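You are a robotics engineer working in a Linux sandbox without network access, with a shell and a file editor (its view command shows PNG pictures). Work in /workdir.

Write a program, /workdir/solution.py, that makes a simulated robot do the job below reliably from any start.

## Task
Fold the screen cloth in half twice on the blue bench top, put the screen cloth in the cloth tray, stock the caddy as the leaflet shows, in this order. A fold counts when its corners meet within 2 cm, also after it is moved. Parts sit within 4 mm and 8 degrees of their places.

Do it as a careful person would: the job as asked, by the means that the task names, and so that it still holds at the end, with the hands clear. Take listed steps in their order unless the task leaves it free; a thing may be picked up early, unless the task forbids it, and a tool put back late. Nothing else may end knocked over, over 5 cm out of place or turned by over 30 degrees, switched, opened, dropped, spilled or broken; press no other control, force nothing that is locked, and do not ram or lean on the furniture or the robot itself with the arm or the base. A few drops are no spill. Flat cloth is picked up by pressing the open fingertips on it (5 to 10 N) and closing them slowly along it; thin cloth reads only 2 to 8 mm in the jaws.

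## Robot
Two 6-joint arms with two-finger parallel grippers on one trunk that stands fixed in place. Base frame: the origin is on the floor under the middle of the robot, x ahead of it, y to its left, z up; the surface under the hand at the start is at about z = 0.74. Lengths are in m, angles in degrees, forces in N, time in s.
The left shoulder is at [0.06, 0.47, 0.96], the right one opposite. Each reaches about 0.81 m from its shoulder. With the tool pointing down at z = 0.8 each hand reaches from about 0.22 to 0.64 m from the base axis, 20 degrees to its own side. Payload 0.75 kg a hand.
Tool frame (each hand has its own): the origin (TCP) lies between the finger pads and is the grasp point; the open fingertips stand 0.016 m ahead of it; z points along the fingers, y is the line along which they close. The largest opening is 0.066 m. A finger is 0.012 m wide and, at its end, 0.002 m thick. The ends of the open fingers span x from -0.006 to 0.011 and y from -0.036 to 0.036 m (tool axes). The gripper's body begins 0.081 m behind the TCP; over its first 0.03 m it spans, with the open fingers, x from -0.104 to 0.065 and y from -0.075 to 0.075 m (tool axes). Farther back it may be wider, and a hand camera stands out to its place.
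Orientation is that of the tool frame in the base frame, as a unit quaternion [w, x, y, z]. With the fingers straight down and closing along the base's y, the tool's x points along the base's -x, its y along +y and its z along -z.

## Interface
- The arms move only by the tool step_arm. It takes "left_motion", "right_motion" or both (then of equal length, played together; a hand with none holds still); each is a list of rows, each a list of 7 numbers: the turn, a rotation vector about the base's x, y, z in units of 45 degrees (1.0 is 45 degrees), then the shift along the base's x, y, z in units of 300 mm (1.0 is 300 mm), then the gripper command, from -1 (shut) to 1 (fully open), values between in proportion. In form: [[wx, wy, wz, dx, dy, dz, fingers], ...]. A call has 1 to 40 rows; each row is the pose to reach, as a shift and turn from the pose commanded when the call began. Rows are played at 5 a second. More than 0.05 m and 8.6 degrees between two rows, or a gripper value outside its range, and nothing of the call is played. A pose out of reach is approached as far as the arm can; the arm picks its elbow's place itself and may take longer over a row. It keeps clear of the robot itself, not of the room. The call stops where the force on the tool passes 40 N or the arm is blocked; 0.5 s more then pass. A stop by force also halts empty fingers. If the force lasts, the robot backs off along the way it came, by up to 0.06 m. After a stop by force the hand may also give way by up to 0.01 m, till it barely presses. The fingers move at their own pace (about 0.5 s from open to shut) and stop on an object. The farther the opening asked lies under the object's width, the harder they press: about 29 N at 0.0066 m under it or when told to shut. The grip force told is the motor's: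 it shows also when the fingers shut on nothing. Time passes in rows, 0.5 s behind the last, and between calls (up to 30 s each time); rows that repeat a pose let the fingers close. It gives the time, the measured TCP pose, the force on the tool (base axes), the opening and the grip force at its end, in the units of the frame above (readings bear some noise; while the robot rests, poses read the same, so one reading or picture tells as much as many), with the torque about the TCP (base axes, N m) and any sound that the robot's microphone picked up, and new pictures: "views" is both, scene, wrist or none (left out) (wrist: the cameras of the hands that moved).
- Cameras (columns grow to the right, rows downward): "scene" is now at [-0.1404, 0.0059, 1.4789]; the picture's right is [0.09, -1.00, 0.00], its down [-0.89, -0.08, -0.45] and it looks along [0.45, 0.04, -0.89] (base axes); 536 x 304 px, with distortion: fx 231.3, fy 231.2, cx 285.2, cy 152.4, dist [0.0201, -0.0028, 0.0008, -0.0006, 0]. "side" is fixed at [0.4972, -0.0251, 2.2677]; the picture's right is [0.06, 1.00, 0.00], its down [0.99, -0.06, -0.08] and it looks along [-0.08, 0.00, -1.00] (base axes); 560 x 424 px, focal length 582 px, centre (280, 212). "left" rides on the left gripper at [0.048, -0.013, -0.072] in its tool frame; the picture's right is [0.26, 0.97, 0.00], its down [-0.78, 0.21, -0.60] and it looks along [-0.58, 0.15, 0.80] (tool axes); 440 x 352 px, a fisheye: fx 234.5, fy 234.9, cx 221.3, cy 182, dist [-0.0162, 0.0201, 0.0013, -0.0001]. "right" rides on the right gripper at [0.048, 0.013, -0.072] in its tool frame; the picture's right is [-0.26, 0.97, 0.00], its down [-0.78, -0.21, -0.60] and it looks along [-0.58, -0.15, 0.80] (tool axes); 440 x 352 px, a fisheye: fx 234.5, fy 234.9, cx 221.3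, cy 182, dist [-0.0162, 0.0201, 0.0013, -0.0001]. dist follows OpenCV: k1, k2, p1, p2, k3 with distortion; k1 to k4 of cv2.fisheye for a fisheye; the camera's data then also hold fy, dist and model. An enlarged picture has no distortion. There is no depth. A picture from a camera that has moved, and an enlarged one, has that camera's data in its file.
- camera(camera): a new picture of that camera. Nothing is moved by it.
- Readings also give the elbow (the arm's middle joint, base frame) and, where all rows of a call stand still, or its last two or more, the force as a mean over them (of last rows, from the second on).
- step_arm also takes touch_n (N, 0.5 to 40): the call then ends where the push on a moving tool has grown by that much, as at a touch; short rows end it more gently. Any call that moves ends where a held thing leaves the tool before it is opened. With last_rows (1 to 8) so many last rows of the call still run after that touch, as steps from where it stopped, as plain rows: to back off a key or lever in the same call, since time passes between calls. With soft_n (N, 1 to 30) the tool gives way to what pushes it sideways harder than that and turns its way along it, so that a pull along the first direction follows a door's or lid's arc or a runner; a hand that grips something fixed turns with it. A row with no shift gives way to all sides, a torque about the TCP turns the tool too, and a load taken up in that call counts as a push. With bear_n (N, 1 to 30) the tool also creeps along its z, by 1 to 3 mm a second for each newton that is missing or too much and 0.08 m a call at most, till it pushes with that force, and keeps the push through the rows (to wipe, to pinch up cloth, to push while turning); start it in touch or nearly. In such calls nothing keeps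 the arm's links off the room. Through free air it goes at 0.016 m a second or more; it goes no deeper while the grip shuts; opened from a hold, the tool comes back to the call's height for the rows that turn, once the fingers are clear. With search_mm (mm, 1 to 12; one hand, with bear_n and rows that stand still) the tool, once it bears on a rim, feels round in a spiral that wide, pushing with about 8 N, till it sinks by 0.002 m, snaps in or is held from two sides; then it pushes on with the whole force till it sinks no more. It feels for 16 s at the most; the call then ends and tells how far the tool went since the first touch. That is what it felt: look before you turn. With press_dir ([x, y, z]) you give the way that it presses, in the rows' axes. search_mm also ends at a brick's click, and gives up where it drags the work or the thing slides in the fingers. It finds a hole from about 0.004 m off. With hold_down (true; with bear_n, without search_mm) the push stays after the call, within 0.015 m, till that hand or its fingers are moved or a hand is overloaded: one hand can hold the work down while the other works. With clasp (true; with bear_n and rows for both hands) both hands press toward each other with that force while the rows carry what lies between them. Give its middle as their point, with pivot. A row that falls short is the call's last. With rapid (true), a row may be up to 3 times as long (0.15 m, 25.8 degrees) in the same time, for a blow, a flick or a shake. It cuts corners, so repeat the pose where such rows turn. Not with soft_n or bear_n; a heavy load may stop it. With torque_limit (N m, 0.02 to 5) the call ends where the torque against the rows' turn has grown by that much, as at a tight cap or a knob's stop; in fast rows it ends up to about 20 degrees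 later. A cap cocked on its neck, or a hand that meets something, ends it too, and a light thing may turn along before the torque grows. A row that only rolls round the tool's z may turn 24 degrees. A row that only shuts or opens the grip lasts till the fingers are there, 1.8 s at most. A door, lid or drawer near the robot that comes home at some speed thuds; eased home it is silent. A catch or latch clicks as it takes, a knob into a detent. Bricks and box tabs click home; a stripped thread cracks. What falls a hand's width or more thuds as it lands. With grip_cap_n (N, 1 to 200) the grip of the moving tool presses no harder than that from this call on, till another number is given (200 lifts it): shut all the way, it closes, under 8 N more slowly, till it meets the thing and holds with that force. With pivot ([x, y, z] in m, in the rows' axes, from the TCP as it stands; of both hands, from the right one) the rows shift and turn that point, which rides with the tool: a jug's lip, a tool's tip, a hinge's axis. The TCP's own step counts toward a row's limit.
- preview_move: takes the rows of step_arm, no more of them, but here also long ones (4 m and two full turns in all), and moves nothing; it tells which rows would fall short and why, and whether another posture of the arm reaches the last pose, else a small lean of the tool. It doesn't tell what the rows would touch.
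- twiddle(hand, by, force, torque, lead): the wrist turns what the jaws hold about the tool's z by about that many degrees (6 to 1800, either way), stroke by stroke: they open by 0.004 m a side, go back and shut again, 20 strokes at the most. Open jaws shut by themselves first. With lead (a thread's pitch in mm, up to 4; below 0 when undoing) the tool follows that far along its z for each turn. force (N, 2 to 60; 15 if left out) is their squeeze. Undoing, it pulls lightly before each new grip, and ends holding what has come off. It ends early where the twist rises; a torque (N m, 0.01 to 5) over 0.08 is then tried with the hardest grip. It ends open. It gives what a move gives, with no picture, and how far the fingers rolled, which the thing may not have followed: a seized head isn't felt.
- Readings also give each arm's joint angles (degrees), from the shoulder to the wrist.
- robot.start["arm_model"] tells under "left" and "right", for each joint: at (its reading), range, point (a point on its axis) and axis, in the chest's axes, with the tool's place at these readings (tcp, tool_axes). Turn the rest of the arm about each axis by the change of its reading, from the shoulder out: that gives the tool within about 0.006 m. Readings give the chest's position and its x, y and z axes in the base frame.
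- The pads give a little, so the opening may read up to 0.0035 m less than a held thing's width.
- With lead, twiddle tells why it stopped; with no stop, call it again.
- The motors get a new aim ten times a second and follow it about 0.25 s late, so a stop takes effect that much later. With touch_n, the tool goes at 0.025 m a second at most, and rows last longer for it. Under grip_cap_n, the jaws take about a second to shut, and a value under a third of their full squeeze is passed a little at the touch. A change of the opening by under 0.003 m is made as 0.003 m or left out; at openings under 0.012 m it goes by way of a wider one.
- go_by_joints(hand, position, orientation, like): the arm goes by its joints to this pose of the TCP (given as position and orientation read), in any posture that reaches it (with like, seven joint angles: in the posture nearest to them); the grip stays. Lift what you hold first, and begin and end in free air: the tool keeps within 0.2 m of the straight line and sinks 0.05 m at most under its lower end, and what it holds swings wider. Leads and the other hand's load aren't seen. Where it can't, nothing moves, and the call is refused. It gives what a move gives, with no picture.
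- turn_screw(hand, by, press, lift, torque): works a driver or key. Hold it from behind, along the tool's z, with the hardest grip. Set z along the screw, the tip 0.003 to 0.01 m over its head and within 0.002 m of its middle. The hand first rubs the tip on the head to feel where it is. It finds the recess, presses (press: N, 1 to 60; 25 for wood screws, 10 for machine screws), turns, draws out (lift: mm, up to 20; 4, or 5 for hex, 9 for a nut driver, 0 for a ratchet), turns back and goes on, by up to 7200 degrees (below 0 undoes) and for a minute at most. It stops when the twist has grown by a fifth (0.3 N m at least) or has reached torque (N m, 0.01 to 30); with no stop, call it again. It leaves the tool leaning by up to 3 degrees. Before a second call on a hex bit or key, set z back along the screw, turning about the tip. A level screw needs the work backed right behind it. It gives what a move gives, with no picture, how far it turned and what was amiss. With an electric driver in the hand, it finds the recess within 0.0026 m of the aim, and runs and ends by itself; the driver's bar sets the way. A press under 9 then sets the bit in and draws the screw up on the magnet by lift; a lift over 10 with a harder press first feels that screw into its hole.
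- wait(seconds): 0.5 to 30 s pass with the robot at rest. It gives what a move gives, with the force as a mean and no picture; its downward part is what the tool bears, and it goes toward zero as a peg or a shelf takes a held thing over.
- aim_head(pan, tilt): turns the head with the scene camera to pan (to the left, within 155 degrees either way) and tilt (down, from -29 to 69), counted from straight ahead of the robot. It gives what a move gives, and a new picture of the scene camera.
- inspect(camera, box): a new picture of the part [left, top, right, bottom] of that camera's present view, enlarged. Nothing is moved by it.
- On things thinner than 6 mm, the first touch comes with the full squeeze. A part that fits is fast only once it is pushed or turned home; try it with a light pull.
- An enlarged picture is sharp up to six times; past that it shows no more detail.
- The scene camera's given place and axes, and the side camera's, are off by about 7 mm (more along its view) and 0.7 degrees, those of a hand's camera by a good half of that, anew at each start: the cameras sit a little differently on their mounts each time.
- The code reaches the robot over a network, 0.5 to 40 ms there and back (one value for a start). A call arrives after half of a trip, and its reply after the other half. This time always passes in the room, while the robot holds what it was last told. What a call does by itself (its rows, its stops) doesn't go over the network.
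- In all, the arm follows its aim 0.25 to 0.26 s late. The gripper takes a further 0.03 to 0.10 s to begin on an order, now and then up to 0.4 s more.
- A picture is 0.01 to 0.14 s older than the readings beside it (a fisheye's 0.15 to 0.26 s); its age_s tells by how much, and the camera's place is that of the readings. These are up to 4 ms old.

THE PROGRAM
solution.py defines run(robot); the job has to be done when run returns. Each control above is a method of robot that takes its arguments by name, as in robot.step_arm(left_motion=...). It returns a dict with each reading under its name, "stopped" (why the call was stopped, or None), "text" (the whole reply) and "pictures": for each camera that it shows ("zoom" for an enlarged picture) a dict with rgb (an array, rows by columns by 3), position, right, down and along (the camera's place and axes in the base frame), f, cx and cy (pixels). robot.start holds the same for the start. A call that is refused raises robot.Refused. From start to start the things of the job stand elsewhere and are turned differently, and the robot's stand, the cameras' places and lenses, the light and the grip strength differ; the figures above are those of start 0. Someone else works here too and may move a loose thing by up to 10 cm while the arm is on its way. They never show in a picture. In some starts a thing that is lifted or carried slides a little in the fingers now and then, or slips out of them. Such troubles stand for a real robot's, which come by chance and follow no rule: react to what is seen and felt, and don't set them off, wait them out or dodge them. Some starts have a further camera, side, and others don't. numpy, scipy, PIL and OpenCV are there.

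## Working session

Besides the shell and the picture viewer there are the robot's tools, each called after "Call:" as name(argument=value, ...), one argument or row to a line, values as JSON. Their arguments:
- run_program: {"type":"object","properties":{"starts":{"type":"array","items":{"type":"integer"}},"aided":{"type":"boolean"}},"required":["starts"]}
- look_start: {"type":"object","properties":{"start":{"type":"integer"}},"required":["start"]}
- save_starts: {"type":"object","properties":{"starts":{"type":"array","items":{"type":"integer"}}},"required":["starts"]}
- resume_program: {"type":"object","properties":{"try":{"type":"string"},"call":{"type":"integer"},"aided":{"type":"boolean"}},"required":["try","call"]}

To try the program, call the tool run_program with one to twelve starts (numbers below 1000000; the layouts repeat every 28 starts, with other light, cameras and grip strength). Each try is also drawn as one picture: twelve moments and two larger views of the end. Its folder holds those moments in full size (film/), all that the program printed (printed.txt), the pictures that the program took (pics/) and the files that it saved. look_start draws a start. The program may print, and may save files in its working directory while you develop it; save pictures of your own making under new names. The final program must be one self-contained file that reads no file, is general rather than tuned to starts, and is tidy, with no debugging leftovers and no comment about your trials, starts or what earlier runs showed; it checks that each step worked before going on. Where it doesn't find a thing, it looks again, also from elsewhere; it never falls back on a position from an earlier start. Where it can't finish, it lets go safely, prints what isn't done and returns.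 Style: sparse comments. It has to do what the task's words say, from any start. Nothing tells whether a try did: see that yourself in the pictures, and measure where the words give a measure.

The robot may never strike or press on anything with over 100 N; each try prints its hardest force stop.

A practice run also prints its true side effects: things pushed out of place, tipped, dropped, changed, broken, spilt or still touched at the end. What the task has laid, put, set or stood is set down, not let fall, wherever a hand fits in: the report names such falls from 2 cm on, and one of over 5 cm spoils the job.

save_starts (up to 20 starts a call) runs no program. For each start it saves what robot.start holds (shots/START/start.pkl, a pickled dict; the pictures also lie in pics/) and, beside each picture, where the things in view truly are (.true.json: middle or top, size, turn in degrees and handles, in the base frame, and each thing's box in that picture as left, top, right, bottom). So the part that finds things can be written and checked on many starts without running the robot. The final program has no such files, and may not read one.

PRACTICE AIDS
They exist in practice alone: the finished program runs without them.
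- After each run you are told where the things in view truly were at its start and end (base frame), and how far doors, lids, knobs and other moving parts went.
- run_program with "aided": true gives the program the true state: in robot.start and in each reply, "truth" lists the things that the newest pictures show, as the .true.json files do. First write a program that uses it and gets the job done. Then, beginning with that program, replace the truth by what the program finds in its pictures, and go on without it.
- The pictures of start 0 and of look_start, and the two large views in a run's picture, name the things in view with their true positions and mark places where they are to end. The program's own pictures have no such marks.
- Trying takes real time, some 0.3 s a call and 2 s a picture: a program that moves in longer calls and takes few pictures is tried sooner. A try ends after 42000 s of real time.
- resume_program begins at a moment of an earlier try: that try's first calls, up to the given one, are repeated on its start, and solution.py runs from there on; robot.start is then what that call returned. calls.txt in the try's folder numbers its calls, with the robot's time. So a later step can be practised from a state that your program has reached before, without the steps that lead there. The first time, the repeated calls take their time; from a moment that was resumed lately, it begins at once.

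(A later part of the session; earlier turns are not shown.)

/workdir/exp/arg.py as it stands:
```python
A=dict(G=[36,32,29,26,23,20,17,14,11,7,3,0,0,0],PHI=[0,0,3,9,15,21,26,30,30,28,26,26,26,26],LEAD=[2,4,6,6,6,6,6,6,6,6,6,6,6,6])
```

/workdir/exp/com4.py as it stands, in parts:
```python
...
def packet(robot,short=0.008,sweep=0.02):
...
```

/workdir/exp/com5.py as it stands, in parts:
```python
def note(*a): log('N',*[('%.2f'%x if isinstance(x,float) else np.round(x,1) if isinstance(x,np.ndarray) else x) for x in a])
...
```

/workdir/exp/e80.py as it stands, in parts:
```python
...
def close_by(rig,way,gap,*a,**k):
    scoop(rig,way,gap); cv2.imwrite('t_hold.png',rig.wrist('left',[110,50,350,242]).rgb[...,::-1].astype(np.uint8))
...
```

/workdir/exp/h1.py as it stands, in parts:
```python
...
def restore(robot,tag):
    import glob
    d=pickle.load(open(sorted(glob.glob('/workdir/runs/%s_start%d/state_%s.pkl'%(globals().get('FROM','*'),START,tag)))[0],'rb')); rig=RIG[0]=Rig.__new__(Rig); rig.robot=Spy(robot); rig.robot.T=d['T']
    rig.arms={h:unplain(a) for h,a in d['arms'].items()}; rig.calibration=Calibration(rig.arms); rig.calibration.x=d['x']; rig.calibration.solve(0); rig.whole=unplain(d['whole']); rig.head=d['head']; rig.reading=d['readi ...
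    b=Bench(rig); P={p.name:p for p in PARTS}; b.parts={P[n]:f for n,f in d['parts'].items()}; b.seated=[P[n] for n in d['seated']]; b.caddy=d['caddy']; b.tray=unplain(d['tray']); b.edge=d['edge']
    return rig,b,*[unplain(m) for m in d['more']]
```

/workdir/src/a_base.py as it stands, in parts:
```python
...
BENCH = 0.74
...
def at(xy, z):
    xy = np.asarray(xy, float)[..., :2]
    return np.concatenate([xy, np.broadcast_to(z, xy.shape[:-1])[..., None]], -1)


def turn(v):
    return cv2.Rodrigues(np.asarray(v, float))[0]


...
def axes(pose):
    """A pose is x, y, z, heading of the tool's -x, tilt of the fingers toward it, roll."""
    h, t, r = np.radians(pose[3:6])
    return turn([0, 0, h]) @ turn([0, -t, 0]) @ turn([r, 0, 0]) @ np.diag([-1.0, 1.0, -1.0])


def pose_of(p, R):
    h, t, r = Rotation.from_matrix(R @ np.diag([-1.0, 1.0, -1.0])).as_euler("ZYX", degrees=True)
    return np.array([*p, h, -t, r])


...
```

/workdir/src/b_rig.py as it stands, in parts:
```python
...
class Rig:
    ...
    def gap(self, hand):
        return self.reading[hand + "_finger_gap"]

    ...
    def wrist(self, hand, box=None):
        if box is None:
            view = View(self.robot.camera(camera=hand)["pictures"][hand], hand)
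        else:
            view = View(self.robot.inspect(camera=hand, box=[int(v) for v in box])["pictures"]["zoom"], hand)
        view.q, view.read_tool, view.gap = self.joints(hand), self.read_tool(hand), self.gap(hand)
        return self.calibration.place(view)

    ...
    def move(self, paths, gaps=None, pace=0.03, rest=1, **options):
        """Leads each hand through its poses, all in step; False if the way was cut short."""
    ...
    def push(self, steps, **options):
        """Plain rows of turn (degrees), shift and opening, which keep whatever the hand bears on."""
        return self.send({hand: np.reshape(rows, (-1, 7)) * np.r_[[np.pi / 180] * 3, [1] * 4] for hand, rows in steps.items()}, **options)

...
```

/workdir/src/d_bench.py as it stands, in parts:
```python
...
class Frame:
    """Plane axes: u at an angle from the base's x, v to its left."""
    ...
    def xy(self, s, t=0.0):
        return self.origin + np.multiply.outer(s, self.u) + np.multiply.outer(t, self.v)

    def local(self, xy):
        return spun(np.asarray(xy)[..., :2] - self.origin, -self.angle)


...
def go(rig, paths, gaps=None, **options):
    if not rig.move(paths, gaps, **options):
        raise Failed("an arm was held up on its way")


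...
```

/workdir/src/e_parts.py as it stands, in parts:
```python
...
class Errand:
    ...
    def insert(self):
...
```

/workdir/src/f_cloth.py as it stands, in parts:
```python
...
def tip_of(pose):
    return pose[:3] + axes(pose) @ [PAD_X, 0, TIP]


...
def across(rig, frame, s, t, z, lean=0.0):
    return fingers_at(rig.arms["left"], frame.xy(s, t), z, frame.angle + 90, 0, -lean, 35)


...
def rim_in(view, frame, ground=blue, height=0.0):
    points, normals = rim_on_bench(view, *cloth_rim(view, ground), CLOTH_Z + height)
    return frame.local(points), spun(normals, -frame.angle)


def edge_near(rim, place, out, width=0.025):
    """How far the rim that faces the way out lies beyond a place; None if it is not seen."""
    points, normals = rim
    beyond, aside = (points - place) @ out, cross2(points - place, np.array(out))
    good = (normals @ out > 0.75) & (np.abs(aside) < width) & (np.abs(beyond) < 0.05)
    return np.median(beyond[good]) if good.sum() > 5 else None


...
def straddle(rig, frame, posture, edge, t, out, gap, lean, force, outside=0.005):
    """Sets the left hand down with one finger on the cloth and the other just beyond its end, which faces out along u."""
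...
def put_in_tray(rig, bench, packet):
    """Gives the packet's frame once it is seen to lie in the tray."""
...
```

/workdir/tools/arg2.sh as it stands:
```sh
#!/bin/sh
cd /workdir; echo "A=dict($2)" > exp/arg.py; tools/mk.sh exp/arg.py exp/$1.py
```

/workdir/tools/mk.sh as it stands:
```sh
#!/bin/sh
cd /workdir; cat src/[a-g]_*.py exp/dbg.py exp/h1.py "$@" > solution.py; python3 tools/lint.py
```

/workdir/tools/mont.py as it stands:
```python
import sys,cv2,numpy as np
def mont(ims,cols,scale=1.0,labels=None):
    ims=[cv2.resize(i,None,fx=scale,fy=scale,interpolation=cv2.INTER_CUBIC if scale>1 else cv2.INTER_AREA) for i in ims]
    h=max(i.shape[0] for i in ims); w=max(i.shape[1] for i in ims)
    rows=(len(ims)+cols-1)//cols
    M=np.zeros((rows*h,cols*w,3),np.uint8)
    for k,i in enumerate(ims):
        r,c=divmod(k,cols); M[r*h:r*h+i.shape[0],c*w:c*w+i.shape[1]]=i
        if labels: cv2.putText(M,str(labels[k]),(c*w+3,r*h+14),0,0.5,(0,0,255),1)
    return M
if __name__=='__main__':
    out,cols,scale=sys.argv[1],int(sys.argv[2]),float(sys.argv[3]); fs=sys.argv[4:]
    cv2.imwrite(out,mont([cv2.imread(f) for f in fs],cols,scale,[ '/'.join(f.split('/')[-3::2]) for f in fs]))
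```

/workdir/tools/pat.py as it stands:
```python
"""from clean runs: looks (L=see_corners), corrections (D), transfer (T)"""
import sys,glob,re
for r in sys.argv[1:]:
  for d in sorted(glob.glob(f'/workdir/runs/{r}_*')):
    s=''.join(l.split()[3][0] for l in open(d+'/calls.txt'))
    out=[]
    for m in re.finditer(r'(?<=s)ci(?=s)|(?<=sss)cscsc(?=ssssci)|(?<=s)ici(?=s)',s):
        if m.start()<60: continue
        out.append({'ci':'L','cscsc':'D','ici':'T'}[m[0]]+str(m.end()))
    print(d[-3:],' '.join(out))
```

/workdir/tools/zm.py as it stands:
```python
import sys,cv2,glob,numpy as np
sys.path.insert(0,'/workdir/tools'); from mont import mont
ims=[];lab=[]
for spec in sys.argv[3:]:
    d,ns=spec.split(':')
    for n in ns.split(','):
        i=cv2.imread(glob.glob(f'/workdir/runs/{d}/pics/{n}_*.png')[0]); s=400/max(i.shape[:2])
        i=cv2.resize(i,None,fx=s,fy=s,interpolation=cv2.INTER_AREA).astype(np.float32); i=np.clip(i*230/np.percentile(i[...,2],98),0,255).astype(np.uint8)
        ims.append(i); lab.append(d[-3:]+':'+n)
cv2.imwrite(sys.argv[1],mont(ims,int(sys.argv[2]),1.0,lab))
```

```bash
cd /workdir; cat exp/e80.py; cat > exp/e81.py <<'E'
FROM='241' if START>=473 else '238'
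def take_packet(rig, packet, gap=0.04, t=0.009):
    go(rig, {"left": across(rig, packet, -0.064, t, 0.06)}, {"left": gap}, rest=2)
    beyond = edge_near(rim_in(rig.wrist("left"), packet), [-0.072, t], -U, 0.02)
    straddle(rig, packet, across, -0.072 - beyond, t, -1, gap, 5, 5, 0.009)
    note("cloth", packet, "land")
    loose=A.get('loose',0.02)
    close_by(rig, packet.u, gap, (gap-loose)/2, 1, 0.006, 10, till=loose)
    rig.wrist('left')
    pose=rig.pose('left'); heel=tip_of(pose)-at(packet.u*loose/2,0)
    def rolled(deg,ahead=0.0):
        R=turn(at(-packet.v*np.radians(deg),0)); return pose_of(heel+R@(pose[:3]-heel-at(packet.u*ahead,0))+at(packet.u*A.get('adv',0.003)*deg/A['roll'],A.get('up',0.0)),R@axes(pose))
    rig.move({'left':[rolled(A['roll']*k) for k in (0.25,0.5,0.75,1)]},pace=0.004)
    note('rolled',(packet.local(tip_of(rig.pose('left')))-packet.local(heel))*1000,(tip_of(rig.pose('left'))[2]-BENCH)*1000,(heel[2]-BENCH)*1000,rig.gap('left')*1000,rig.reading['left_force']); rig.wrist('left')
    d=(rolled(A['roll'],A.get('back',0.004))-rolled(A['roll']))[:3]
    rig.push({'left':[[0,0,0,*d*k,loose*(1-k)] for k in np.r_[np.linspace(0.2,1,5),1,1,1]]},grip_cap_n=10)
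    rig.wrist('left')
    return True
def run(robot):
    rig,bench,frame,corner,overhang=restore(robot,'packet')
    frame = put_in_tray(rig, bench, Frame(frame.xy(*corner - 0.074), frame.angle))
    note('cloth',frame,'first')
E
tools/arg2.sh e81 "roll=32"
```

```text
FROM={476:'241',474:'241',478:'241',479:'241',483:'241',481:'241',475:'241',484:'241',477:'241'}.get(START,'238')
def scoop(rig, way, gap):
    steps=[]; G=A['G']; 
    for g,phi,lead in zip(np.array(G)/1000,A['PHI'],A['LEAD']):
        tip=at(left_of(way),0)*phi
        front=lambda g,a: turn(at(left_of(way),0)*np.radians(a-5))@(at(way*g/2,-TIP))
        steps.append([*tip,*(front(gap,0)-front(max(g,0.004),phi)+at(way*lead/1000,0)),g])
    if not rig.push({'left':steps},grip_cap_n=10): rig.grip({'left':0.0},rest=2)
_cb=close_by
def close_by(rig,way,gap,*a,**k):
    scoop(rig,way,gap); cv2.imwrite('t_hold.png',rig.wrist('left',[110,50,350,242]).rgb[...,::-1].astype(np.uint8))
def run(robot):
    rig,bench,frame,corner,overhang=restore(robot,'packet')
    frame = put_in_tray(rig, bench, Frame(frame.xy(*corner - 0.074), frame.angle)); note('cloth',frame,'end')
```

Call:
resume_program(
  try="238_start467",
  call=114,
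  aided=true,
)

```text
start 467: the program ran to its end; ended at 223 s after 30 calls; force stops 0; side effects: none; picture: runs/254_start467/film.png
truly, at the start (base frame, m): screen cloth middle [0.407, 0.12, 0.741], its own corners [[0.243, 0.253, 0.741], [0.273, -0.043, 0.741], [0.57, -0.008, 0.742], [0.538, 0.279, 0.741]], 100% lying open; blue bench top top [0.585, 0.075, 0.74], turned -90.0 degrees; cloth tray inside top [0.435, 0.41, 0.744], turned -90.0 degrees; cleaning caddy middle [0.554, -0.308, 0.754], turned -65.0 degrees; solvent bottle middle [0.398, -0.307, 0.793], turned 50.0 degrees; screen spray middle [0.264, -0.337, 0.794], turned -171.0 degrees; finger cot tube middle [0.329, -0.387, 0.775], turned 166.0 degrees; air blower middle [0.294, -0.264, 0.794], turned 148.0 degrees; swab tube middle [0.291, -0.1, 0.783], turned -156.0 degrees; lens brush middle [0.447, -0.135, 0.78], turned -152.0 degrees; inspection torch middle [0.369, -0.442, 0.782], turned 43.0 degrees; sticker tub middle [0.385, -0.114, 0.769], turned -142.0 degrees; leaflet middle [0.774, -0.225, 0.873], turned -90.0 degrees
truly, at the end (base frame, m): screen cloth middle [0.447, 0.441, 0.748], its own corners [[0.523, 0.379, 0.747], [0.522, 0.373, 0.756], [0.524, 0.383, 0.76], [0.518, 0.381, 0.745]], 26% lying open; blue bench top top [0.585, 0.075, 0.74], turned -90.0 degrees; cloth tray inside top [0.435, 0.41, 0.744], turned -90.0 degrees; cleaning caddy middle [0.554, -0.308, 0.754], turned -65.0 degrees; solvent bottle middle [0.398, -0.307, 0.793], turned 50.0 degrees; screen spray middle [0.264, -0.337, 0.794], turned -171.0 degrees; finger cot tube middle [0.329, -0.387, 0.775], turned 166.0 degrees; air blower middle [0.294, -0.264, 0.794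], turned 148.0 degrees; swab tube middle [0.291, -0.1, 0.783], turned -156.0 degrees; lens brush middle [0.447, -0.135, 0.78], turned -152.0 degrees; inspection torch middle [0.369, -0.442, 0.782], turned 43.0 degrees; sticker tub middle [0.385, -0.114, 0.769], turned -142.0 degrees; cloth tray middle [0.435, 0.41, 0.752], turned -90.0 degrees; red lead middle [0.392, -0.865, 0.742]; red power plug middle [0.54, -0.83, 0.745], turned -90.0 degrees
```

Call:
resume_program(
  try="238_start459",
  call=115,
  aided=true,
)

```text
start 459: the program ran to its end; ended at 227 s after 30 calls; force stops 0; side effects: none; picture: runs/255_start459/film.png
truly, at the start (base frame, m): screen cloth middle [0.395, 0.195, 0.741], its own corners [[0.235, 0.333, 0.741], [0.256, 0.036, 0.741], [0.554, 0.062, 0.742], [0.531, 0.35, 0.741]], 100% lying open; blue bench top top [0.535, 0.175, 0.74], turned -90.0 degrees; cloth tray inside top [0.385, 0.51, 0.744], turned -90.0 degrees; cleaning caddy middle [0.422, -0.049, 0.754], turned -177.0 degrees; solvent bottle middle [0.464, -0.297, 0.793], turned -41.0 degrees; screen spray middle [0.249, -0.109, 0.794], turned -102.0 degrees; finger cot tube middle [0.285, -0.393, 0.775], turned -169.0 degrees; air blower middle [0.25, -0.183, 0.794], turned -151.0 degrees; swab tube middle [0.261, -0.28, 0.783], turned -174.0 degrees; lens brush middle [0.224, -0.006, 0.78], turned 94.0 degrees; inspection torch middle [0.389, -0.315, 0.782], turned -103.0 degrees; sticker tub middle [0.361, -0.199, 0.769], turned 160.0 degrees; cloth tray middle [0.385, 0.51, 0.752], turned -90.0 degrees
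truly, at the end (base frame, m): screen cloth middle [0.392, 0.544, 0.748], its own corners [[0.47, 0.48, 0.746], [0.465, 0.474, 0.757], [0.467, 0.485, 0.759], [0.461, 0.48, 0.745]], 26% lying open; blue bench top top [0.535, 0.175, 0.74], turned -90.0 degrees; cloth tray inside top [0.385, 0.51, 0.744], turned -90.0 degrees; cleaning caddy middle [0.422, -0.049, 0.754], turned -177.0 degrees; solvent bottle middle [0.464, -0.297, 0.793], turned -41.0 degrees; screen spray middle [0.249, -0.109, 0.794], turned -102.0 degrees; finger cot tube middle [0.285, -0.393, 0.775], turned -169.0 degrees; air blower middle [0.25, -0.183, 0.794], turned -151.0 degrees; swab tube middle [0.261, -0.28, 0.783], turned -174.0 degrees; lens brush middle [0.224, -0.006, 0.78], turned 94.0 degrees; inspection torch middle [0.389, -0.315, 0.782], turned -103.0 degrees; sticker tub middle [0.361, -0.199, 0.769], turned 160.0 degrees; cloth tray middle [0.385, 0.51, 0.752], turned -90.0 degrees; red lead middle [0.342, -0.765, 0.742]; red power plug middle [0.49, -0.73, 0.745], turned -90.0 degrees; red usb plug middle [0.488, -0.8, 0.744], turned -90.0 degrees
```

```bash
cd /workdir && for d in runs/254_* runs/255_*; do cut -c1-150 $d/log.txt; done; python3 tools/mont.py v/a.png 4 0.8 $(ls runs/254_*/s_*l.png | tail -4) $(ls runs/255_*/s_*l.png | tail -4)
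```

```text
N tray #2 [-1. -2.] 0.23800000000000007
N packet #4 [ 0.8 -0. ] [153.4 152.5] -0.1
N land #12 [-8.5 -5.1] -11.0 4.0 -5.2
C land #12 (2 7 2) (12 6 10) (5 4 14) max 17 top 21 c3 (62 65 0) 
N rolled #16 [ 9.3 -1.9] 9.9 3.8 18.9 [1.2, -2.9, 5.0]
C hold #19 (2 8 2) (12 7 10) (0 7 14) max 17 top 26 c3 (62 64 0) [-58.4   7.6] 9.2
C down #22 (2 5 2) (8 4 11) (-2 6 15) max 16 top 46 c3 (42 84 4) 3.2
N tray #27 [-1. -2.] 0.23800000000000007
N packet #29 [-20.5  13.5] [165.6 153.5] 3.9
C first #29 (2 5 2) (8 3 11) (-2 6 15) max 16 top 31 c3 (66 66 4) 
N tray #2 [-1. -1.] 0.23600000000000007
N packet #4 [2.4 0.5] [156.7 150.2] 0.4
N land #12 [-9.  -4.9] -8.9 2.6 -4.9
C land #12 (-1 11 2) (4 7 12) (-4 4 15) max 16 top 22 c3 (71 63 0) 
N rolled #16 [ 9.9 -1.2] 8.8 2.5 18.9 [2.8, -1.5, 5.6]
C hold #19 (-1 10 1) (3 5 12) (-14 8 14) max 21 top 37 c3 (71 63 1) [-57.5   8. ] 3.7
C down #22 (0 8 1) (5 4 12) (-6 5 14) max 16 top 49 c3 (46 77 4) 3.2
N tray #27 [-1. -1.] 0.23600000000000007
N packet #29 [-24.9  10.5] [163.5 154.8] 3.5
C first #29 (1 9 1) (6 4 12) (-5 6 14) max 16 top 32 c3 (72 62 4) 
```

View /workdir/v/a.png

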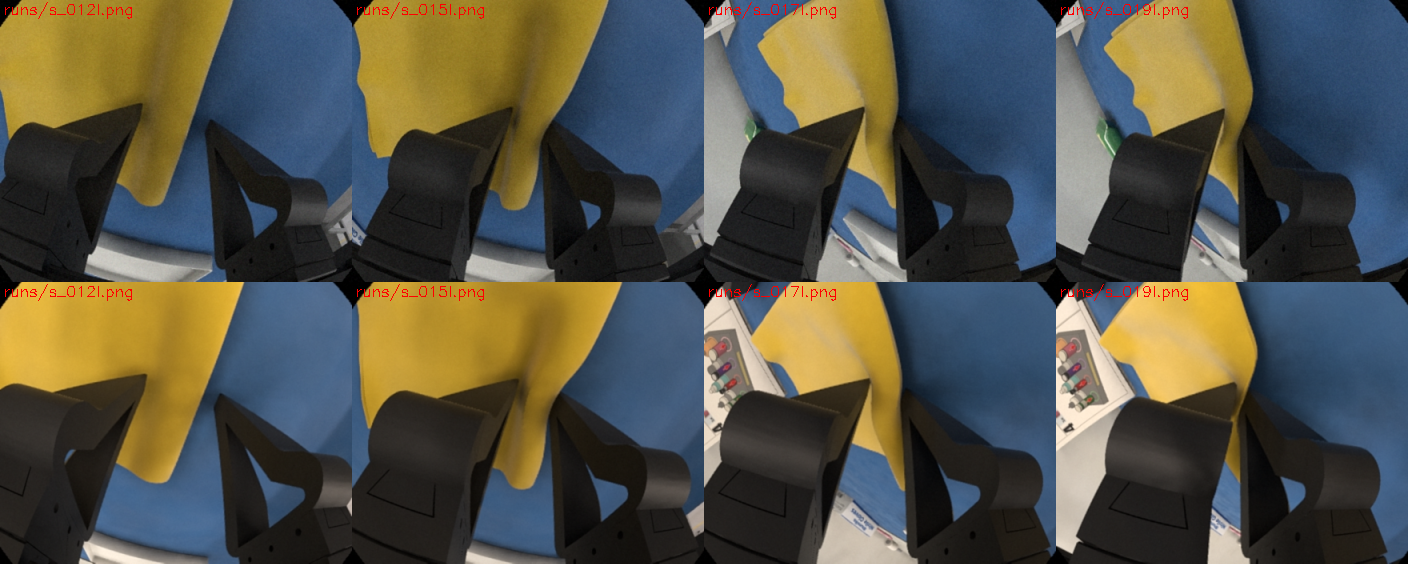

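```bash
cd /workdir; tools/arg2.sh e81 "roll=32,back=0.0"; grep -H "SAVE packet" runs/238_*/log.txt runs/241_*/log.txt | sed -E 's/runs\/([0-9]+)_start([0-9]+).*packet /\1_\2:/' | tr '\n' ' '
```

```text
238_430:152 238_431:114 238_459:115 238_460:112 238_463:115 238_466:132 238_467:114 238_468:115 238_469:157 238_470:132 238_471:141 238_472:112 241_474:166 241_475:110 241_476:125 241_477:138 241_478:112 241_479:117 241_480:201 241_481:136 241_482:131 241_483:118 241_484:155 
```

Call:
resume_program(
  try="238_start466",
  call=132,
  aided=true,
)

```text
start 466: the program ran to its end; ended at 261 s after 30 calls; force stops 0; side effects: none; picture: runs/256_start466/film.png
truly, at the start (base frame, m): screen cloth middle [0.49, 0.107, 0.741], its own corners [[0.336, 0.251, 0.741], [0.345, -0.047, 0.741], [0.644, -0.032, 0.742], [0.632, 0.256, 0.741]], 100% lying open; blue bench top top [0.585, 0.075, 0.74], turned -90.0 degrees; cloth tray inside top [0.435, 0.41, 0.744], turned -90.0 degrees; cleaning caddy middle [0.569, -0.259, 0.754], turned -99.0 degrees; solvent bottle middle [0.334, -0.463, 0.793], turned -127.0 degrees; screen spray middle [0.4, -0.434, 0.794], turned -120.0 degrees; finger cot tube middle [0.354, -0.286, 0.775], turned -148.0 degrees; air blower middle [0.296, -0.357, 0.794], turned 49.0 degrees; swab tube middle [0.342, -0.114, 0.783], turned -29.0 degrees; lens brush middle [0.455, -0.205, 0.78], turned 36.0 degrees; inspection torch middle [0.454, -0.121, 0.782], turned -91.0 degrees; sticker tub middle [0.39, -0.174, 0.769], turned -39.0 degrees; leaflet middle [0.784, -0.171, 0.873], turned -87.0 degrees
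truly, at the end (base frame, m): screen cloth middle [0.439, 0.432, 0.748], its own corners [[0.515, 0.367, 0.746], [0.516, 0.368, 0.757], [0.521, 0.384, 0.761], [0.505, 0.367, 0.745]], 26% lying open; blue bench top top [0.585, 0.075, 0.74], turned -90.0 degrees; cloth tray inside top [0.435, 0.41, 0.744], turned -90.0 degrees; cleaning caddy middle [0.569, -0.259, 0.754], turned -99.0 degrees; solvent bottle middle [0.334, -0.463, 0.793], turned -127.0 degrees; screen spray middle [0.4, -0.434, 0.794], turned -120.0 degrees; finger cot tube middle [0.354, -0.286, 0.775], turned -148.0 degrees; air blower middle [0.296, -0.357, 0.794], turned 49.0 degrees; swab tube middle [0.342, -0.114, 0.783], turned -29.0 degrees; lens brush middle [0.455, -0.205, 0.78], turned 36.0 degrees; inspection torch middle [0.304, -0.194, 0.782], turned -83.0 degrees; sticker tub middle [0.39, -0.174, 0.769], turned -39.0 degrees; cloth tray middle [0.435, 0.41, 0.752], turned -90.0 degrees; red lead middle [0.392, -0.865, 0.742]; red power plug middle [0.54, -0.83, 0.745], turned -90.0 degrees
```

Call:
resume_program(
  try="241_start476",
  call=125,
  aided=true,
)

```text
start 476: the program ran to its end; ended at 252 s after 30 calls; force stops 0; side effects: none; picture: runs/257_start476/film.png
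truly, at the start (base frame, m): screen cloth middle [0.464, 0.05, 0.741], its own corners [[0.311, 0.196, 0.741], [0.317, -0.102, 0.741], [0.616, -0.091, 0.742], [0.608, 0.198, 0.741]], 100% lying open; blue bench top top [0.585, 0.025, 0.74], turned -90.0 degrees; cloth tray inside top [0.435, 0.36, 0.744], turned -90.0 degrees; cleaning caddy middle [0.556, -0.33, 0.754], turned -74.0 degrees; solvent bottle middle [0.334, -0.441, 0.793], turned -14.0 degrees; screen spray middle [0.368, -0.203, 0.794], turned -9.0 degrees; finger cot tube middle [0.37, -0.274, 0.775], turned 73.0 degrees; air blower middle [0.42, -0.138, 0.794], turned -169.0 degrees; swab tube middle [0.404, -0.399, 0.783], turned 125.0 degrees; lens brush middle [0.353, -0.151, 0.78], turned 36.0 degrees; inspection torch middle [0.257, -0.43, 0.782], turned -157.0 degrees; sticker tub middle [0.292, -0.259, 0.769], turned 70.0 degrees; cloth tray middle [0.435, 0.36, 0.752], turned -90.0 degrees; leaflet middle [0.813, -0.264, 0.873], turned -88.0 degrees
truly, at the end (base frame, m): screen cloth middle [0.436, 0.39, 0.748], its own corners [[0.512, 0.324, 0.746], [0.505, 0.316, 0.749], [0.509, 0.331, 0.755], [0.502, 0.323, 0.745]], 26% lying open; blue bench top top [0.585, 0.025, 0.74], turned -90.0 degrees; cloth tray inside top [0.435, 0.36, 0.744], turned -90.0 degrees; cleaning caddy middle [0.556, -0.33, 0.754], turned -74.0 degrees; solvent bottle middle [0.334, -0.441, 0.793], turned -14.0 degrees; screen spray middle [0.368, -0.203, 0.794], turned -9.0 degrees; finger cot tube middle [0.37, -0.274, 0.775], turned 73.0 degrees; air blower middle [0.319, -0.348, 0.794], turned 174.0 degrees; swab tube middle [0.404, -0.399, 0.783], turned 125.0 degrees; lens brush middle [0.353,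 -0.151, 0.78], turned 36.0 degrees; inspection torch middle [0.257, -0.43, 0.782], turned -157.0 degrees; sticker tub middle [0.292, -0.259, 0.769], turned 70.0 degrees; cloth tray middle [0.435, 0.36, 0.752], turned -90.0 degrees; red lead middle [0.392, -0.915, 0.742]
```

Call:
resume_program(
  try="238_start463",
  call=115,
  aided=true,
)

```text
start 463: the program ran to its end; ended at 219 s after 30 calls; force stops 0; side effects: none; picture: runs/258_start463/film.png
truly, at the start (base frame, m): screen cloth middle [0.467, 0.057, 0.741], its own corners [[0.309, 0.198, 0.741], [0.325, -0.099, 0.741], [0.623, -0.078, 0.742], [0.606, 0.21, 0.741]], 100% lying open; blue bench top top [0.585, 0.025, 0.74], turned -90.0 degrees; cloth tray inside top [0.435, 0.36, 0.744], turned -90.0 degrees; cleaning caddy middle [0.585, -0.282, 0.754], turned -89.0 degrees; solvent bottle middle [0.546, -0.467, 0.793], turned 120.0 degrees; screen spray middle [0.347, -0.14, 0.794], turned -118.0 degrees; finger cot tube middle [0.433, -0.196, 0.775], turned -109.0 degrees; air blower middle [0.339, -0.456, 0.794], turned -77.0 degrees; swab tube middle [0.383, -0.323, 0.783], turned 75.0 degrees; lens brush middle [0.282, -0.281, 0.78], turned -89.0 degrees; inspection torch middle [0.331, -0.317, 0.782], turned 164.0 degrees; sticker tub middle [0.282, -0.205, 0.769], turned 43.0 degrees
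truly, at the end (base frame, m): screen cloth middle [0.438, 0.39, 0.748], its own corners [[0.511, 0.321, 0.746], [0.505, 0.317, 0.749], [0.506, 0.323, 0.754], [0.504, 0.323, 0.745]], 26% lying open; blue bench top top [0.585, 0.025, 0.74], turned -90.0 degrees; cloth tray inside top [0.435, 0.36, 0.744], turned -90.0 degrees; cleaning caddy middle [0.585, -0.282, 0.754], turned -89.0 degrees; solvent bottle middle [0.546, -0.467, 0.793], turned 120.0 degrees; screen spray middle [0.347, -0.14, 0.794], turned -118.0 degrees; finger cot tube middle [0.433, -0.196, 0.775], turned -109.0 degrees; air blower middle [0.339, -0.456, 0.794], turned -77.0 degrees; swab tube middle [0.383, -0.323, 0.783], turned 75.0 degrees; lens brush middle [0.282, -0.281, 0.78], turned -89.0 degrees; inspection torch middle [0.331, -0.317, 0.782], turned 164.0 degrees; sticker tub middle [0.282, -0.205, 0.769], turned 43.0 degrees; cloth tray middle [0.435, 0.36, 0.752], turned -90.0 degrees; red lead middle [0.392, -0.915, 0.742]
```

```bash
cd /workdir && for d in runs/256_* runs/257_* runs/258_*; do echo $d; grep -E "^C|STOP|SHORT|FAIL" $d/log.txt | cut -c1-150; tail -2 $d/log.txt | head -1; done
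```

```text
runs/256_start466
C land #12 (-2 11 1) (4 9 12) (-2 7 15) max 17 top 35 c3 (70 62 0) 
C hold #19 (-1 11 1) (4 9 12) (-4 8 15) max 17 top 38 c3 (70 62 0) [-49.8   7.5] 8.0
C down #22 (-1 10 1) (-1 10 13) (-17 15 16) max 28 top 45 c3 (55 70 4) 3.4
C first #29 (0 10 1) (-1 11 12) (-17 16 16) max 28 top 23 c3 (56 70 4) 
N packet #29 [-11.    7.6] [165.6 152.9] 6.2
runs/257_start476
C land #12 (-4 13 2) (9 4 3) (1 3 10) max 15 top 21 c3 (66 61 0) 
C hold #19 (-3 13 2) (10 6 3) (-2 7 10) max 14 top 27 c3 (67 60 0) [-52.8   6.6] 8.7
C down #22 (-1 10 1) (7 3 4) (-7 7 10) max 16 top 44 c3 (53 68 4) 3.4
C first #29 (-1 10 1) (7 3 4) (-8 7 10) max 17 top 28 c3 (50 67 4) 
N packet #29 [-19.7   1.6] [163.1 157.4] 1.2
runs/258_start463
C land #12 (1 9 1) (8 1 4) (5 -1 8) max 13 top 20 c3 (67 64 0) 
C hold #19 (1 8 1) (8 1 4) (-1 1 8) max 10 top 28 c3 (67 64 0) [-55.8   6.9] 5.7
C down #22 (2 7 1) (6 -0 4) (3 1 9) max 10 top 42 c3 (51 70 4) 3.6
C first #29 (2 7 1) (6 1 4) (0 2 9) max 10 top 25 c3 (50 70 4) 
N packet #29 [-20.2   5.2] [153.7 159.6] -1.3
```

```bash
cd /workdir && grep -E "^N (land|rolled)" runs/25[678]_*/log.txt | cut -c1-120; python3 - <<'E'
import sys,cv2,glob
sys.path.insert(0,'tools'); from mont import mont
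ims=[]
for r in ('256','258'):
    d=glob.glob(f'runs/{r}_*')[0]
    for f in sorted(glob.glob(d+'/s_*l.png'))[-4:]: ims.append(cv2.resize(cv2.imread(f)[20:230,80:360],(400,300),interpolation=cv2.INTER_CUBIC))
    for n in ('004','020','023','029'):
        i=cv2.imread(d+f'/s_{n}z.png'); h,w=i.shape[:2]; ims.append(cv2.resize(i[h//6:5*h//6,w//2-4*h//9:w//2+4*h//9],(400,300),interpolation=cv2.INTER_CUBIC))
cv2.imwrite('v/a.png',mont(ims,4))
E
```

```text
runs/256_start466/log.txt:N land #12 [-9.6 -5. ] -11.6 3.2 -5.3
runs/256_start466/log.txt:N rolled #16 [10.9 -2.2] 10.1 3.2 18.8 [0.8, -1.3, 6.1]
runs/257_start476/log.txt:N land #12 [-9.2 -5.3] -10.5 1.8 -5.2
runs/257_start476/log.txt:N rolled #16 [10.4 -2.6] 8.3 2.0 19.6 [0.5, -2.2, 6.1]
runs/258_start463/log.txt:N land #12 [-9.7 -5.6] -11.3 1.4 -5.0
runs/258_start463/log.txt:N rolled #16 [10.9 -3.5] 8.2 1.5 19.8 [2.7, -4.1, 4.1]
```

View /workdir/v/a.png

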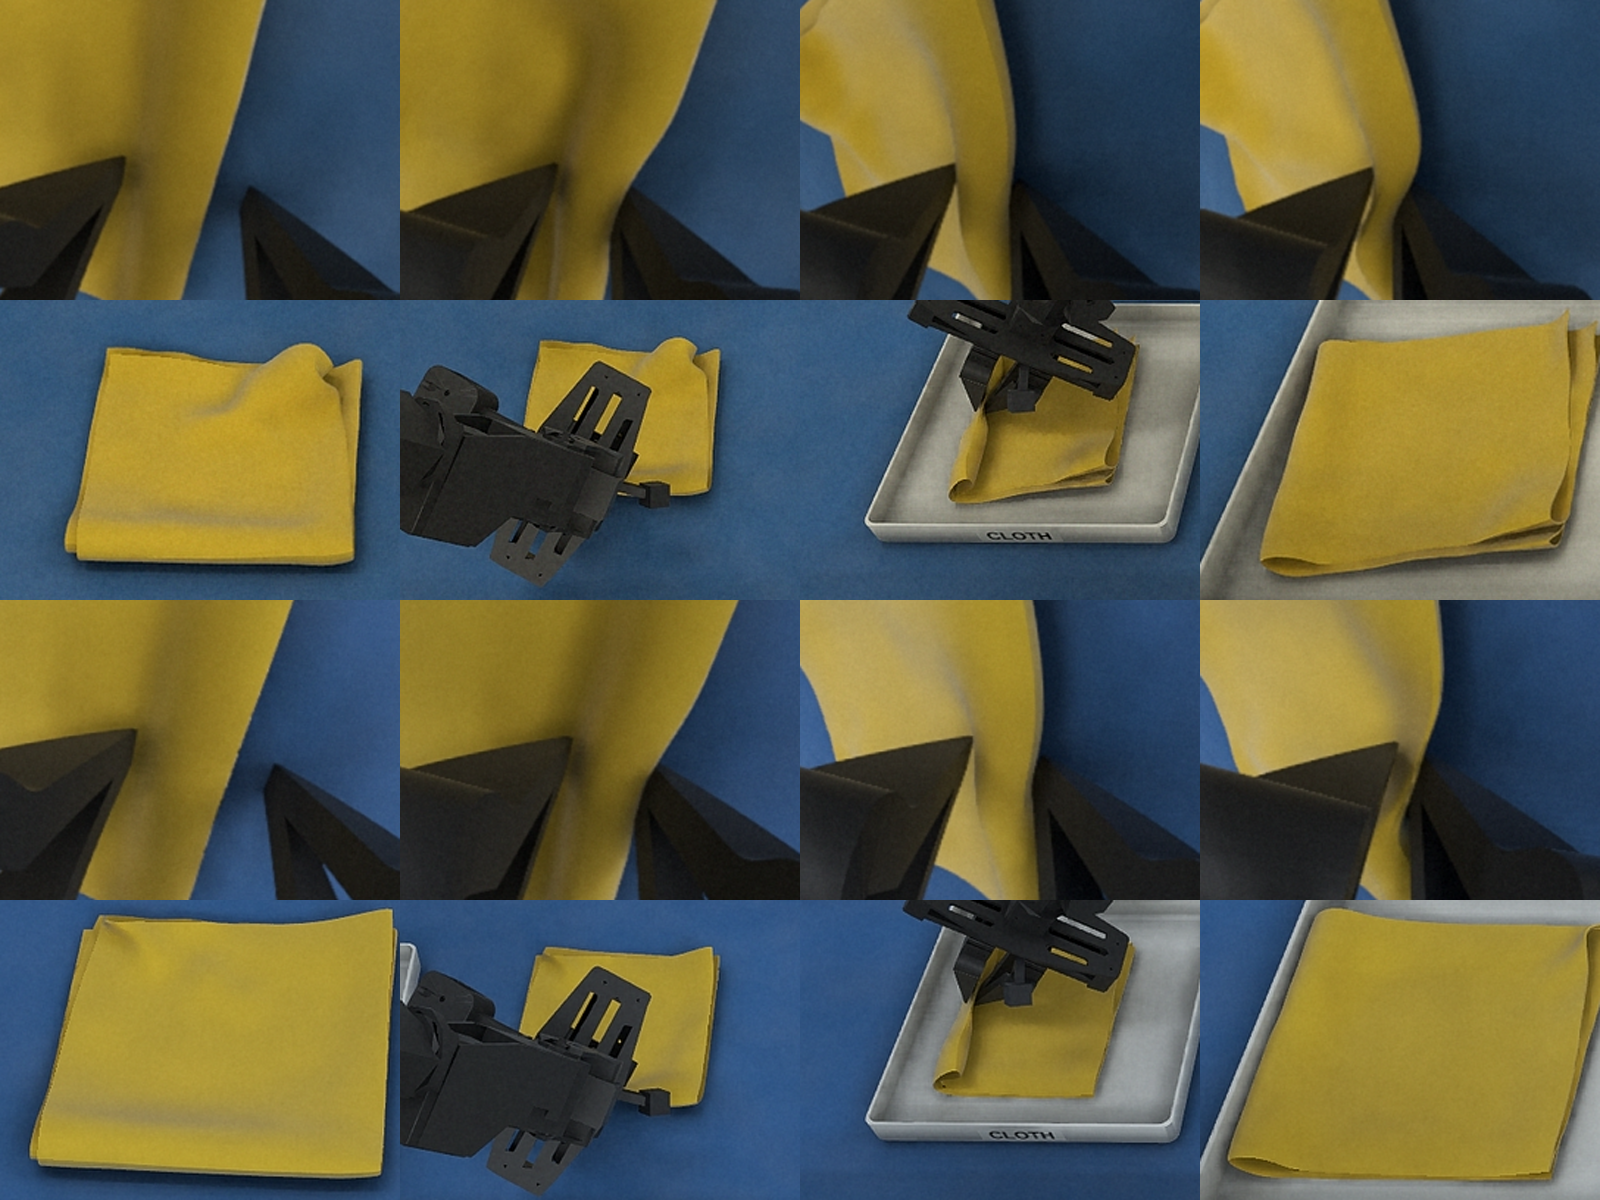

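```bash
cd /workdir; tools/arg2.sh e81 "roll=39,back=0.003,adv=0.009,up=-0.001,loose=0.022"
```

```text
(no output)
```

Call:
resume_program(
  try="238_start466",
  call=132,
  aided=true,
)

```text
start 466: the program ran to its end; ended at 261 s after 30 calls; force stops 0; side effects: none; picture: runs/259_start466/film.png
truly, at the start (base frame, m): screen cloth middle [0.49, 0.107, 0.741], its own corners [[0.336, 0.251, 0.741], [0.345, -0.047, 0.741], [0.644, -0.032, 0.742], [0.632, 0.256, 0.741]], 100% lying open; blue bench top top [0.585, 0.075, 0.74], turned -90.0 degrees; cloth tray inside top [0.435, 0.41, 0.744], turned -90.0 degrees; cleaning caddy middle [0.569, -0.259, 0.754], turned -99.0 degrees; solvent bottle middle [0.334, -0.463, 0.793], turned -127.0 degrees; screen spray middle [0.4, -0.434, 0.794], turned -120.0 degrees; finger cot tube middle [0.354, -0.286, 0.775], turned -148.0 degrees; air blower middle [0.296, -0.357, 0.794], turned 49.0 degrees; swab tube middle [0.342, -0.114, 0.783], turned -29.0 degrees; lens brush middle [0.455, -0.205, 0.78], turned 36.0 degrees; inspection torch middle [0.454, -0.121, 0.782], turned -91.0 degrees; sticker tub middle [0.39, -0.174, 0.769], turned -39.0 degrees; leaflet middle [0.784, -0.171, 0.873], turned -87.0 degrees
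truly, at the end (base frame, m): screen cloth middle [0.441, 0.432, 0.749], its own corners [[0.518, 0.369, 0.746], [0.522, 0.369, 0.756], [0.529, 0.388, 0.759], [0.507, 0.368, 0.745]], 27% lying open; blue bench top top [0.585, 0.075, 0.74], turned -90.0 degrees; cloth tray inside top [0.435, 0.41, 0.744], turned -90.0 degrees; cleaning caddy middle [0.569, -0.259, 0.754], turned -99.0 degrees; solvent bottle middle [0.334, -0.463, 0.793], turned -127.0 degrees; screen spray middle [0.4, -0.434, 0.794], turned -120.0 degrees; finger cot tube middle [0.354, -0.286, 0.775], turned -148.0 degrees; air blower middle [0.296, -0.357, 0.794], turned 49.0 degrees; swab tube middle [0.342, -0.114, 0.783], turned -29.0 degrees; lens brush middle [0.455, -0.205, 0.78], turned 36.0 degrees; inspection torch middle [0.304, -0.194, 0.782], turned -83.0 degrees; sticker tub middle [0.39, -0.174, 0.769], turned -39.0 degrees; cloth tray middle [0.435, 0.41, 0.752], turned -90.0 degrees; red lead middle [0.392, -0.865, 0.742]; red power plug middle [0.54, -0.83, 0.745], turned -90.0 degrees
```

Call:
resume_program(
  try="241_start476",
  call=125,
  aided=true,
)

```text
start 476: the program ran to its end; ended at 251 s after 30 calls; force stops 0; side effects: none; picture: runs/260_start476/film.png
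truly, at the start (base frame, m): screen cloth middle [0.464, 0.05, 0.741], its own corners [[0.311, 0.196, 0.741], [0.317, -0.102, 0.741], [0.616, -0.091, 0.742], [0.608, 0.198, 0.741]], 100% lying open; blue bench top top [0.585, 0.025, 0.74], turned -90.0 degrees; cloth tray inside top [0.435, 0.36, 0.744], turned -90.0 degrees; cleaning caddy middle [0.556, -0.33, 0.754], turned -74.0 degrees; solvent bottle middle [0.334, -0.441, 0.793], turned -14.0 degrees; screen spray middle [0.368, -0.203, 0.794], turned -9.0 degrees; finger cot tube middle [0.37, -0.274, 0.775], turned 73.0 degrees; air blower middle [0.42, -0.138, 0.794], turned -169.0 degrees; swab tube middle [0.404, -0.399, 0.783], turned 125.0 degrees; lens brush middle [0.353, -0.151, 0.78], turned 36.0 degrees; inspection torch middle [0.257, -0.43, 0.782], turned -157.0 degrees; sticker tub middle [0.292, -0.259, 0.769], turned 70.0 degrees; cloth tray middle [0.435, 0.36, 0.752], turned -90.0 degrees; leaflet middle [0.813, -0.264, 0.873], turned -88.0 degrees
truly, at the end (base frame, m): screen cloth middle [0.44, 0.385, 0.748], its own corners [[0.517, 0.323, 0.746], [0.511, 0.313, 0.748], [0.512, 0.322, 0.754], [0.507, 0.322, 0.745]], 26% lying open; blue bench top top [0.585, 0.025, 0.74], turned -90.0 degrees; cloth tray inside top [0.435, 0.36, 0.744], turned -90.0 degrees; cleaning caddy middle [0.556, -0.33, 0.754], turned -74.0 degrees; solvent bottle middle [0.334, -0.441, 0.793], turned -14.0 degrees; screen spray middle [0.368, -0.203, 0.794], turned -9.0 degrees; finger cot tube middle [0.37, -0.274, 0.775], turned 73.0 degrees; air blower middle [0.319, -0.348, 0.794], turned 174.0 degrees; swab tube middle [0.404, -0.399, 0.783], turned 125.0 degrees; lens brush middle [0.353,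 -0.151, 0.78], turned 36.0 degrees; inspection torch middle [0.257, -0.43, 0.782], turned -157.0 degrees; sticker tub middle [0.292, -0.259, 0.769], turned 70.0 degrees; cloth tray middle [0.435, 0.36, 0.752], turned -90.0 degrees; red lead middle [0.392, -0.915, 0.742]
```

```bash
cd /workdir && cat > tools/tr.sh <<'E'
#!/bin/sh
cd /workdir; for r in "$@"; do for d in runs/${r}_*; do echo $d; grep -E "^C|STOP|SHORT|FAIL|rolled" $d/log.txt | cut -c1-150; grep "N packet" $d/log.txt | tail -1; done; done
E
chmod +x tools/tr.sh; tools/tr.sh 259 260
```

```text
runs/259_start466
C land #12 (-1 11 1) (4 9 12) (-2 7 15) max 17 top 35 c3 (70 62 0) 
N rolled #16 [15.8 -4.6] 12.5 3.3 21.8 [-0.4, -1.7, 7.9]
C hold #19 (-1 11 1) (5 9 12) (-4 9 15) max 18 top 36 c3 (70 62 0) [-46.4   6.1] 6.0
C down #22 (-1 11 1) (-1 15 11) (-20 21 15) max 33 top 49 c3 (56 72 4) 3.2
C first #29 (-1 11 1) (-1 15 11) (-20 22 14) max 33 top 26 c3 (55 72 4) 
N packet #29 [-10.4  11.5] [164.7 153.6] 9.3
runs/260_start476
C land #12 (-4 13 2) (9 4 3) (1 3 10) max 15 top 21 c3 (66 61 0) 
N rolled #16 [16.4 -3.1] 9.6 1.9 21.6 [1.1, -2.9, 6.6]
C hold #19 (-3 13 2) (10 5 3) (-2 6 9) max 15 top 40 c3 (71 59 0) [-47.7   6.7] 5.0
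C down #22 (-0 10 1) (9 4 3) (2 5 9) max 11 top 45 c3 (55 72 4) 3.6
C first #29 (-1 10 1) (9 4 3) (-0 5 9) max 12 top 27 c3 (51 72 4) 
N packet #29 [-14.4   5.4] [163.3 156.5] 2.8
```

```bash
cd /workdir; grep -E "^(C|N (pinch|down|near|plan|hang|cling))" runs/238_start466/log.txt | cut -c1-190 | head -16; ls runs/238_start466/s_*.png | sed 's/.*s_//' | tr '\n' ' '
```

```text
N plan #34 [407.   87.1] -3.2 19.0 ['inspection torch']
N plan #49 [407.   79.2] -3.2 19.0 []
N down #62 [-0.9 -0.6] [ 2.2 -2.3]
N pinch #70 [0.0024, 0.0024] [-2.   0.1] [ 4.4 -3.4] 22.5 5.5
N hang #73 (137 3 40) (143 4 39) (-153 -8 51) (-158 -10 50)
C f1 #79 (7 6 2) (5 6 2) c3,c2 (140 62) (-158 60) [-157.1   68.1] [148.2  68.9] [nan 2.5]
N near #82 [-157.8   63.8]
C f1 #89 (4 7 1) (-3 6 10) c3,c2 (139 63) (-132 58) 11.2
C take #97 (-1 11 0) (-0 4 6) c3,c2 (137 65) (-81 58) 4.0 0.0
C far #100 (-1 11 0) (-1 3 6) c3,c2 (137 65) (22 62) [148.2  68.9] [139.   72.2]
C held #103 (-1 11 3) (-33 -1 15) (-33 -5 9) max 37 top 34 c3 (137 65 1) [-33.5 -19.9]
N cling #108 0.0 0.0
C f2 #112 (-1 11 1) (-3 7 18) (-8 4 20) max 22 top 37 c3 (138 65 0) 
C tap #117 (-1 11 1) (4 9 12) (-2 6 15) max 16 top 35 c3 (138 65 0) 
C first #121 (-1 11 1) (4 9 12) (-2 6 15) max 16 top 35 c3 (138 65 0) [141.2  76. ] [-7.7 -6.8]
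C tap #126 (-2 11 1) (4 9 12) (-2 7 15) max 17 top 35 c3 (138 65 0) 
004z.png 006r.png 008r.png 010r.png 012r.png 014z.png 016z.png 018l.png 020l.png 022l.png 024l.png 026z.png 027z.png 029z.png 031r.png 034z.png 036r.png 038r.png 042r.png 049z.png 051z.png 052l.png 053r.png 055z.png 074z.png 079z.png 080z.png 082l.png 088l.png 090z.png 095l.png 097l.png 098z.png 100l.png 101z.png 104z.png 108r.png 113z.png 118z.png 120l.png 121l.png 122z.png 127z.png 129l.png 130l.png 131z.png 134z.png 136z.png 139l.png 144l.png 145z.png 147z.png 150z.png 154z.png 156z.png 159l.png 160l.png 161z.png 167z.png 169l.png 170l.png 171z.png 175l.png 178z.png 179l.png 180z.png 182l.png 183z.png 185l.png 186z.png 191l.png 192l.png 193z.png 198z.png 200l.png 201l.png 202z.png 207z.png 
```

```bash
cd /workdir && python3 - <<'E'
import sys,cv2,glob,re
sys.path.insert(0,'tools'); from mont import mont
ims=[];lab=[]
for d in sorted(glob.glob('runs/238_*')+glob.glob('runs/241_*')):
    t=open(d+'/log.txt').read(); m=re.search(r'N packet #(\d+)',t)
    if not m or d.endswith('471'): continue
    i=cv2.imread(d+'/s_%03dz.png'%int(m[1])); h,w=i.shape[:2]; ims.append(cv2.resize(i[h//8:7*h//8,w//2-3*h//8:w//2+3*h//8],(266,266),interpolation=cv2.INTER_AREA)); lab.append(d[-3:])
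d='runs/238_start466'
for n in ('104z','108r'):
    i=cv2.imread(d+f'/s_{n}.png'); h,w=i.shape[:2]; ims.append(cv2.resize(i[:2*h//3,w//2-h//3:w//2+h//3],(266,266),interpolation=cv2.INTER_AREA)); lab.append(n)
cv2.imwrite('v/a.png',mont(ims,6,1.0,lab))
E
```

```text
(no output)
```

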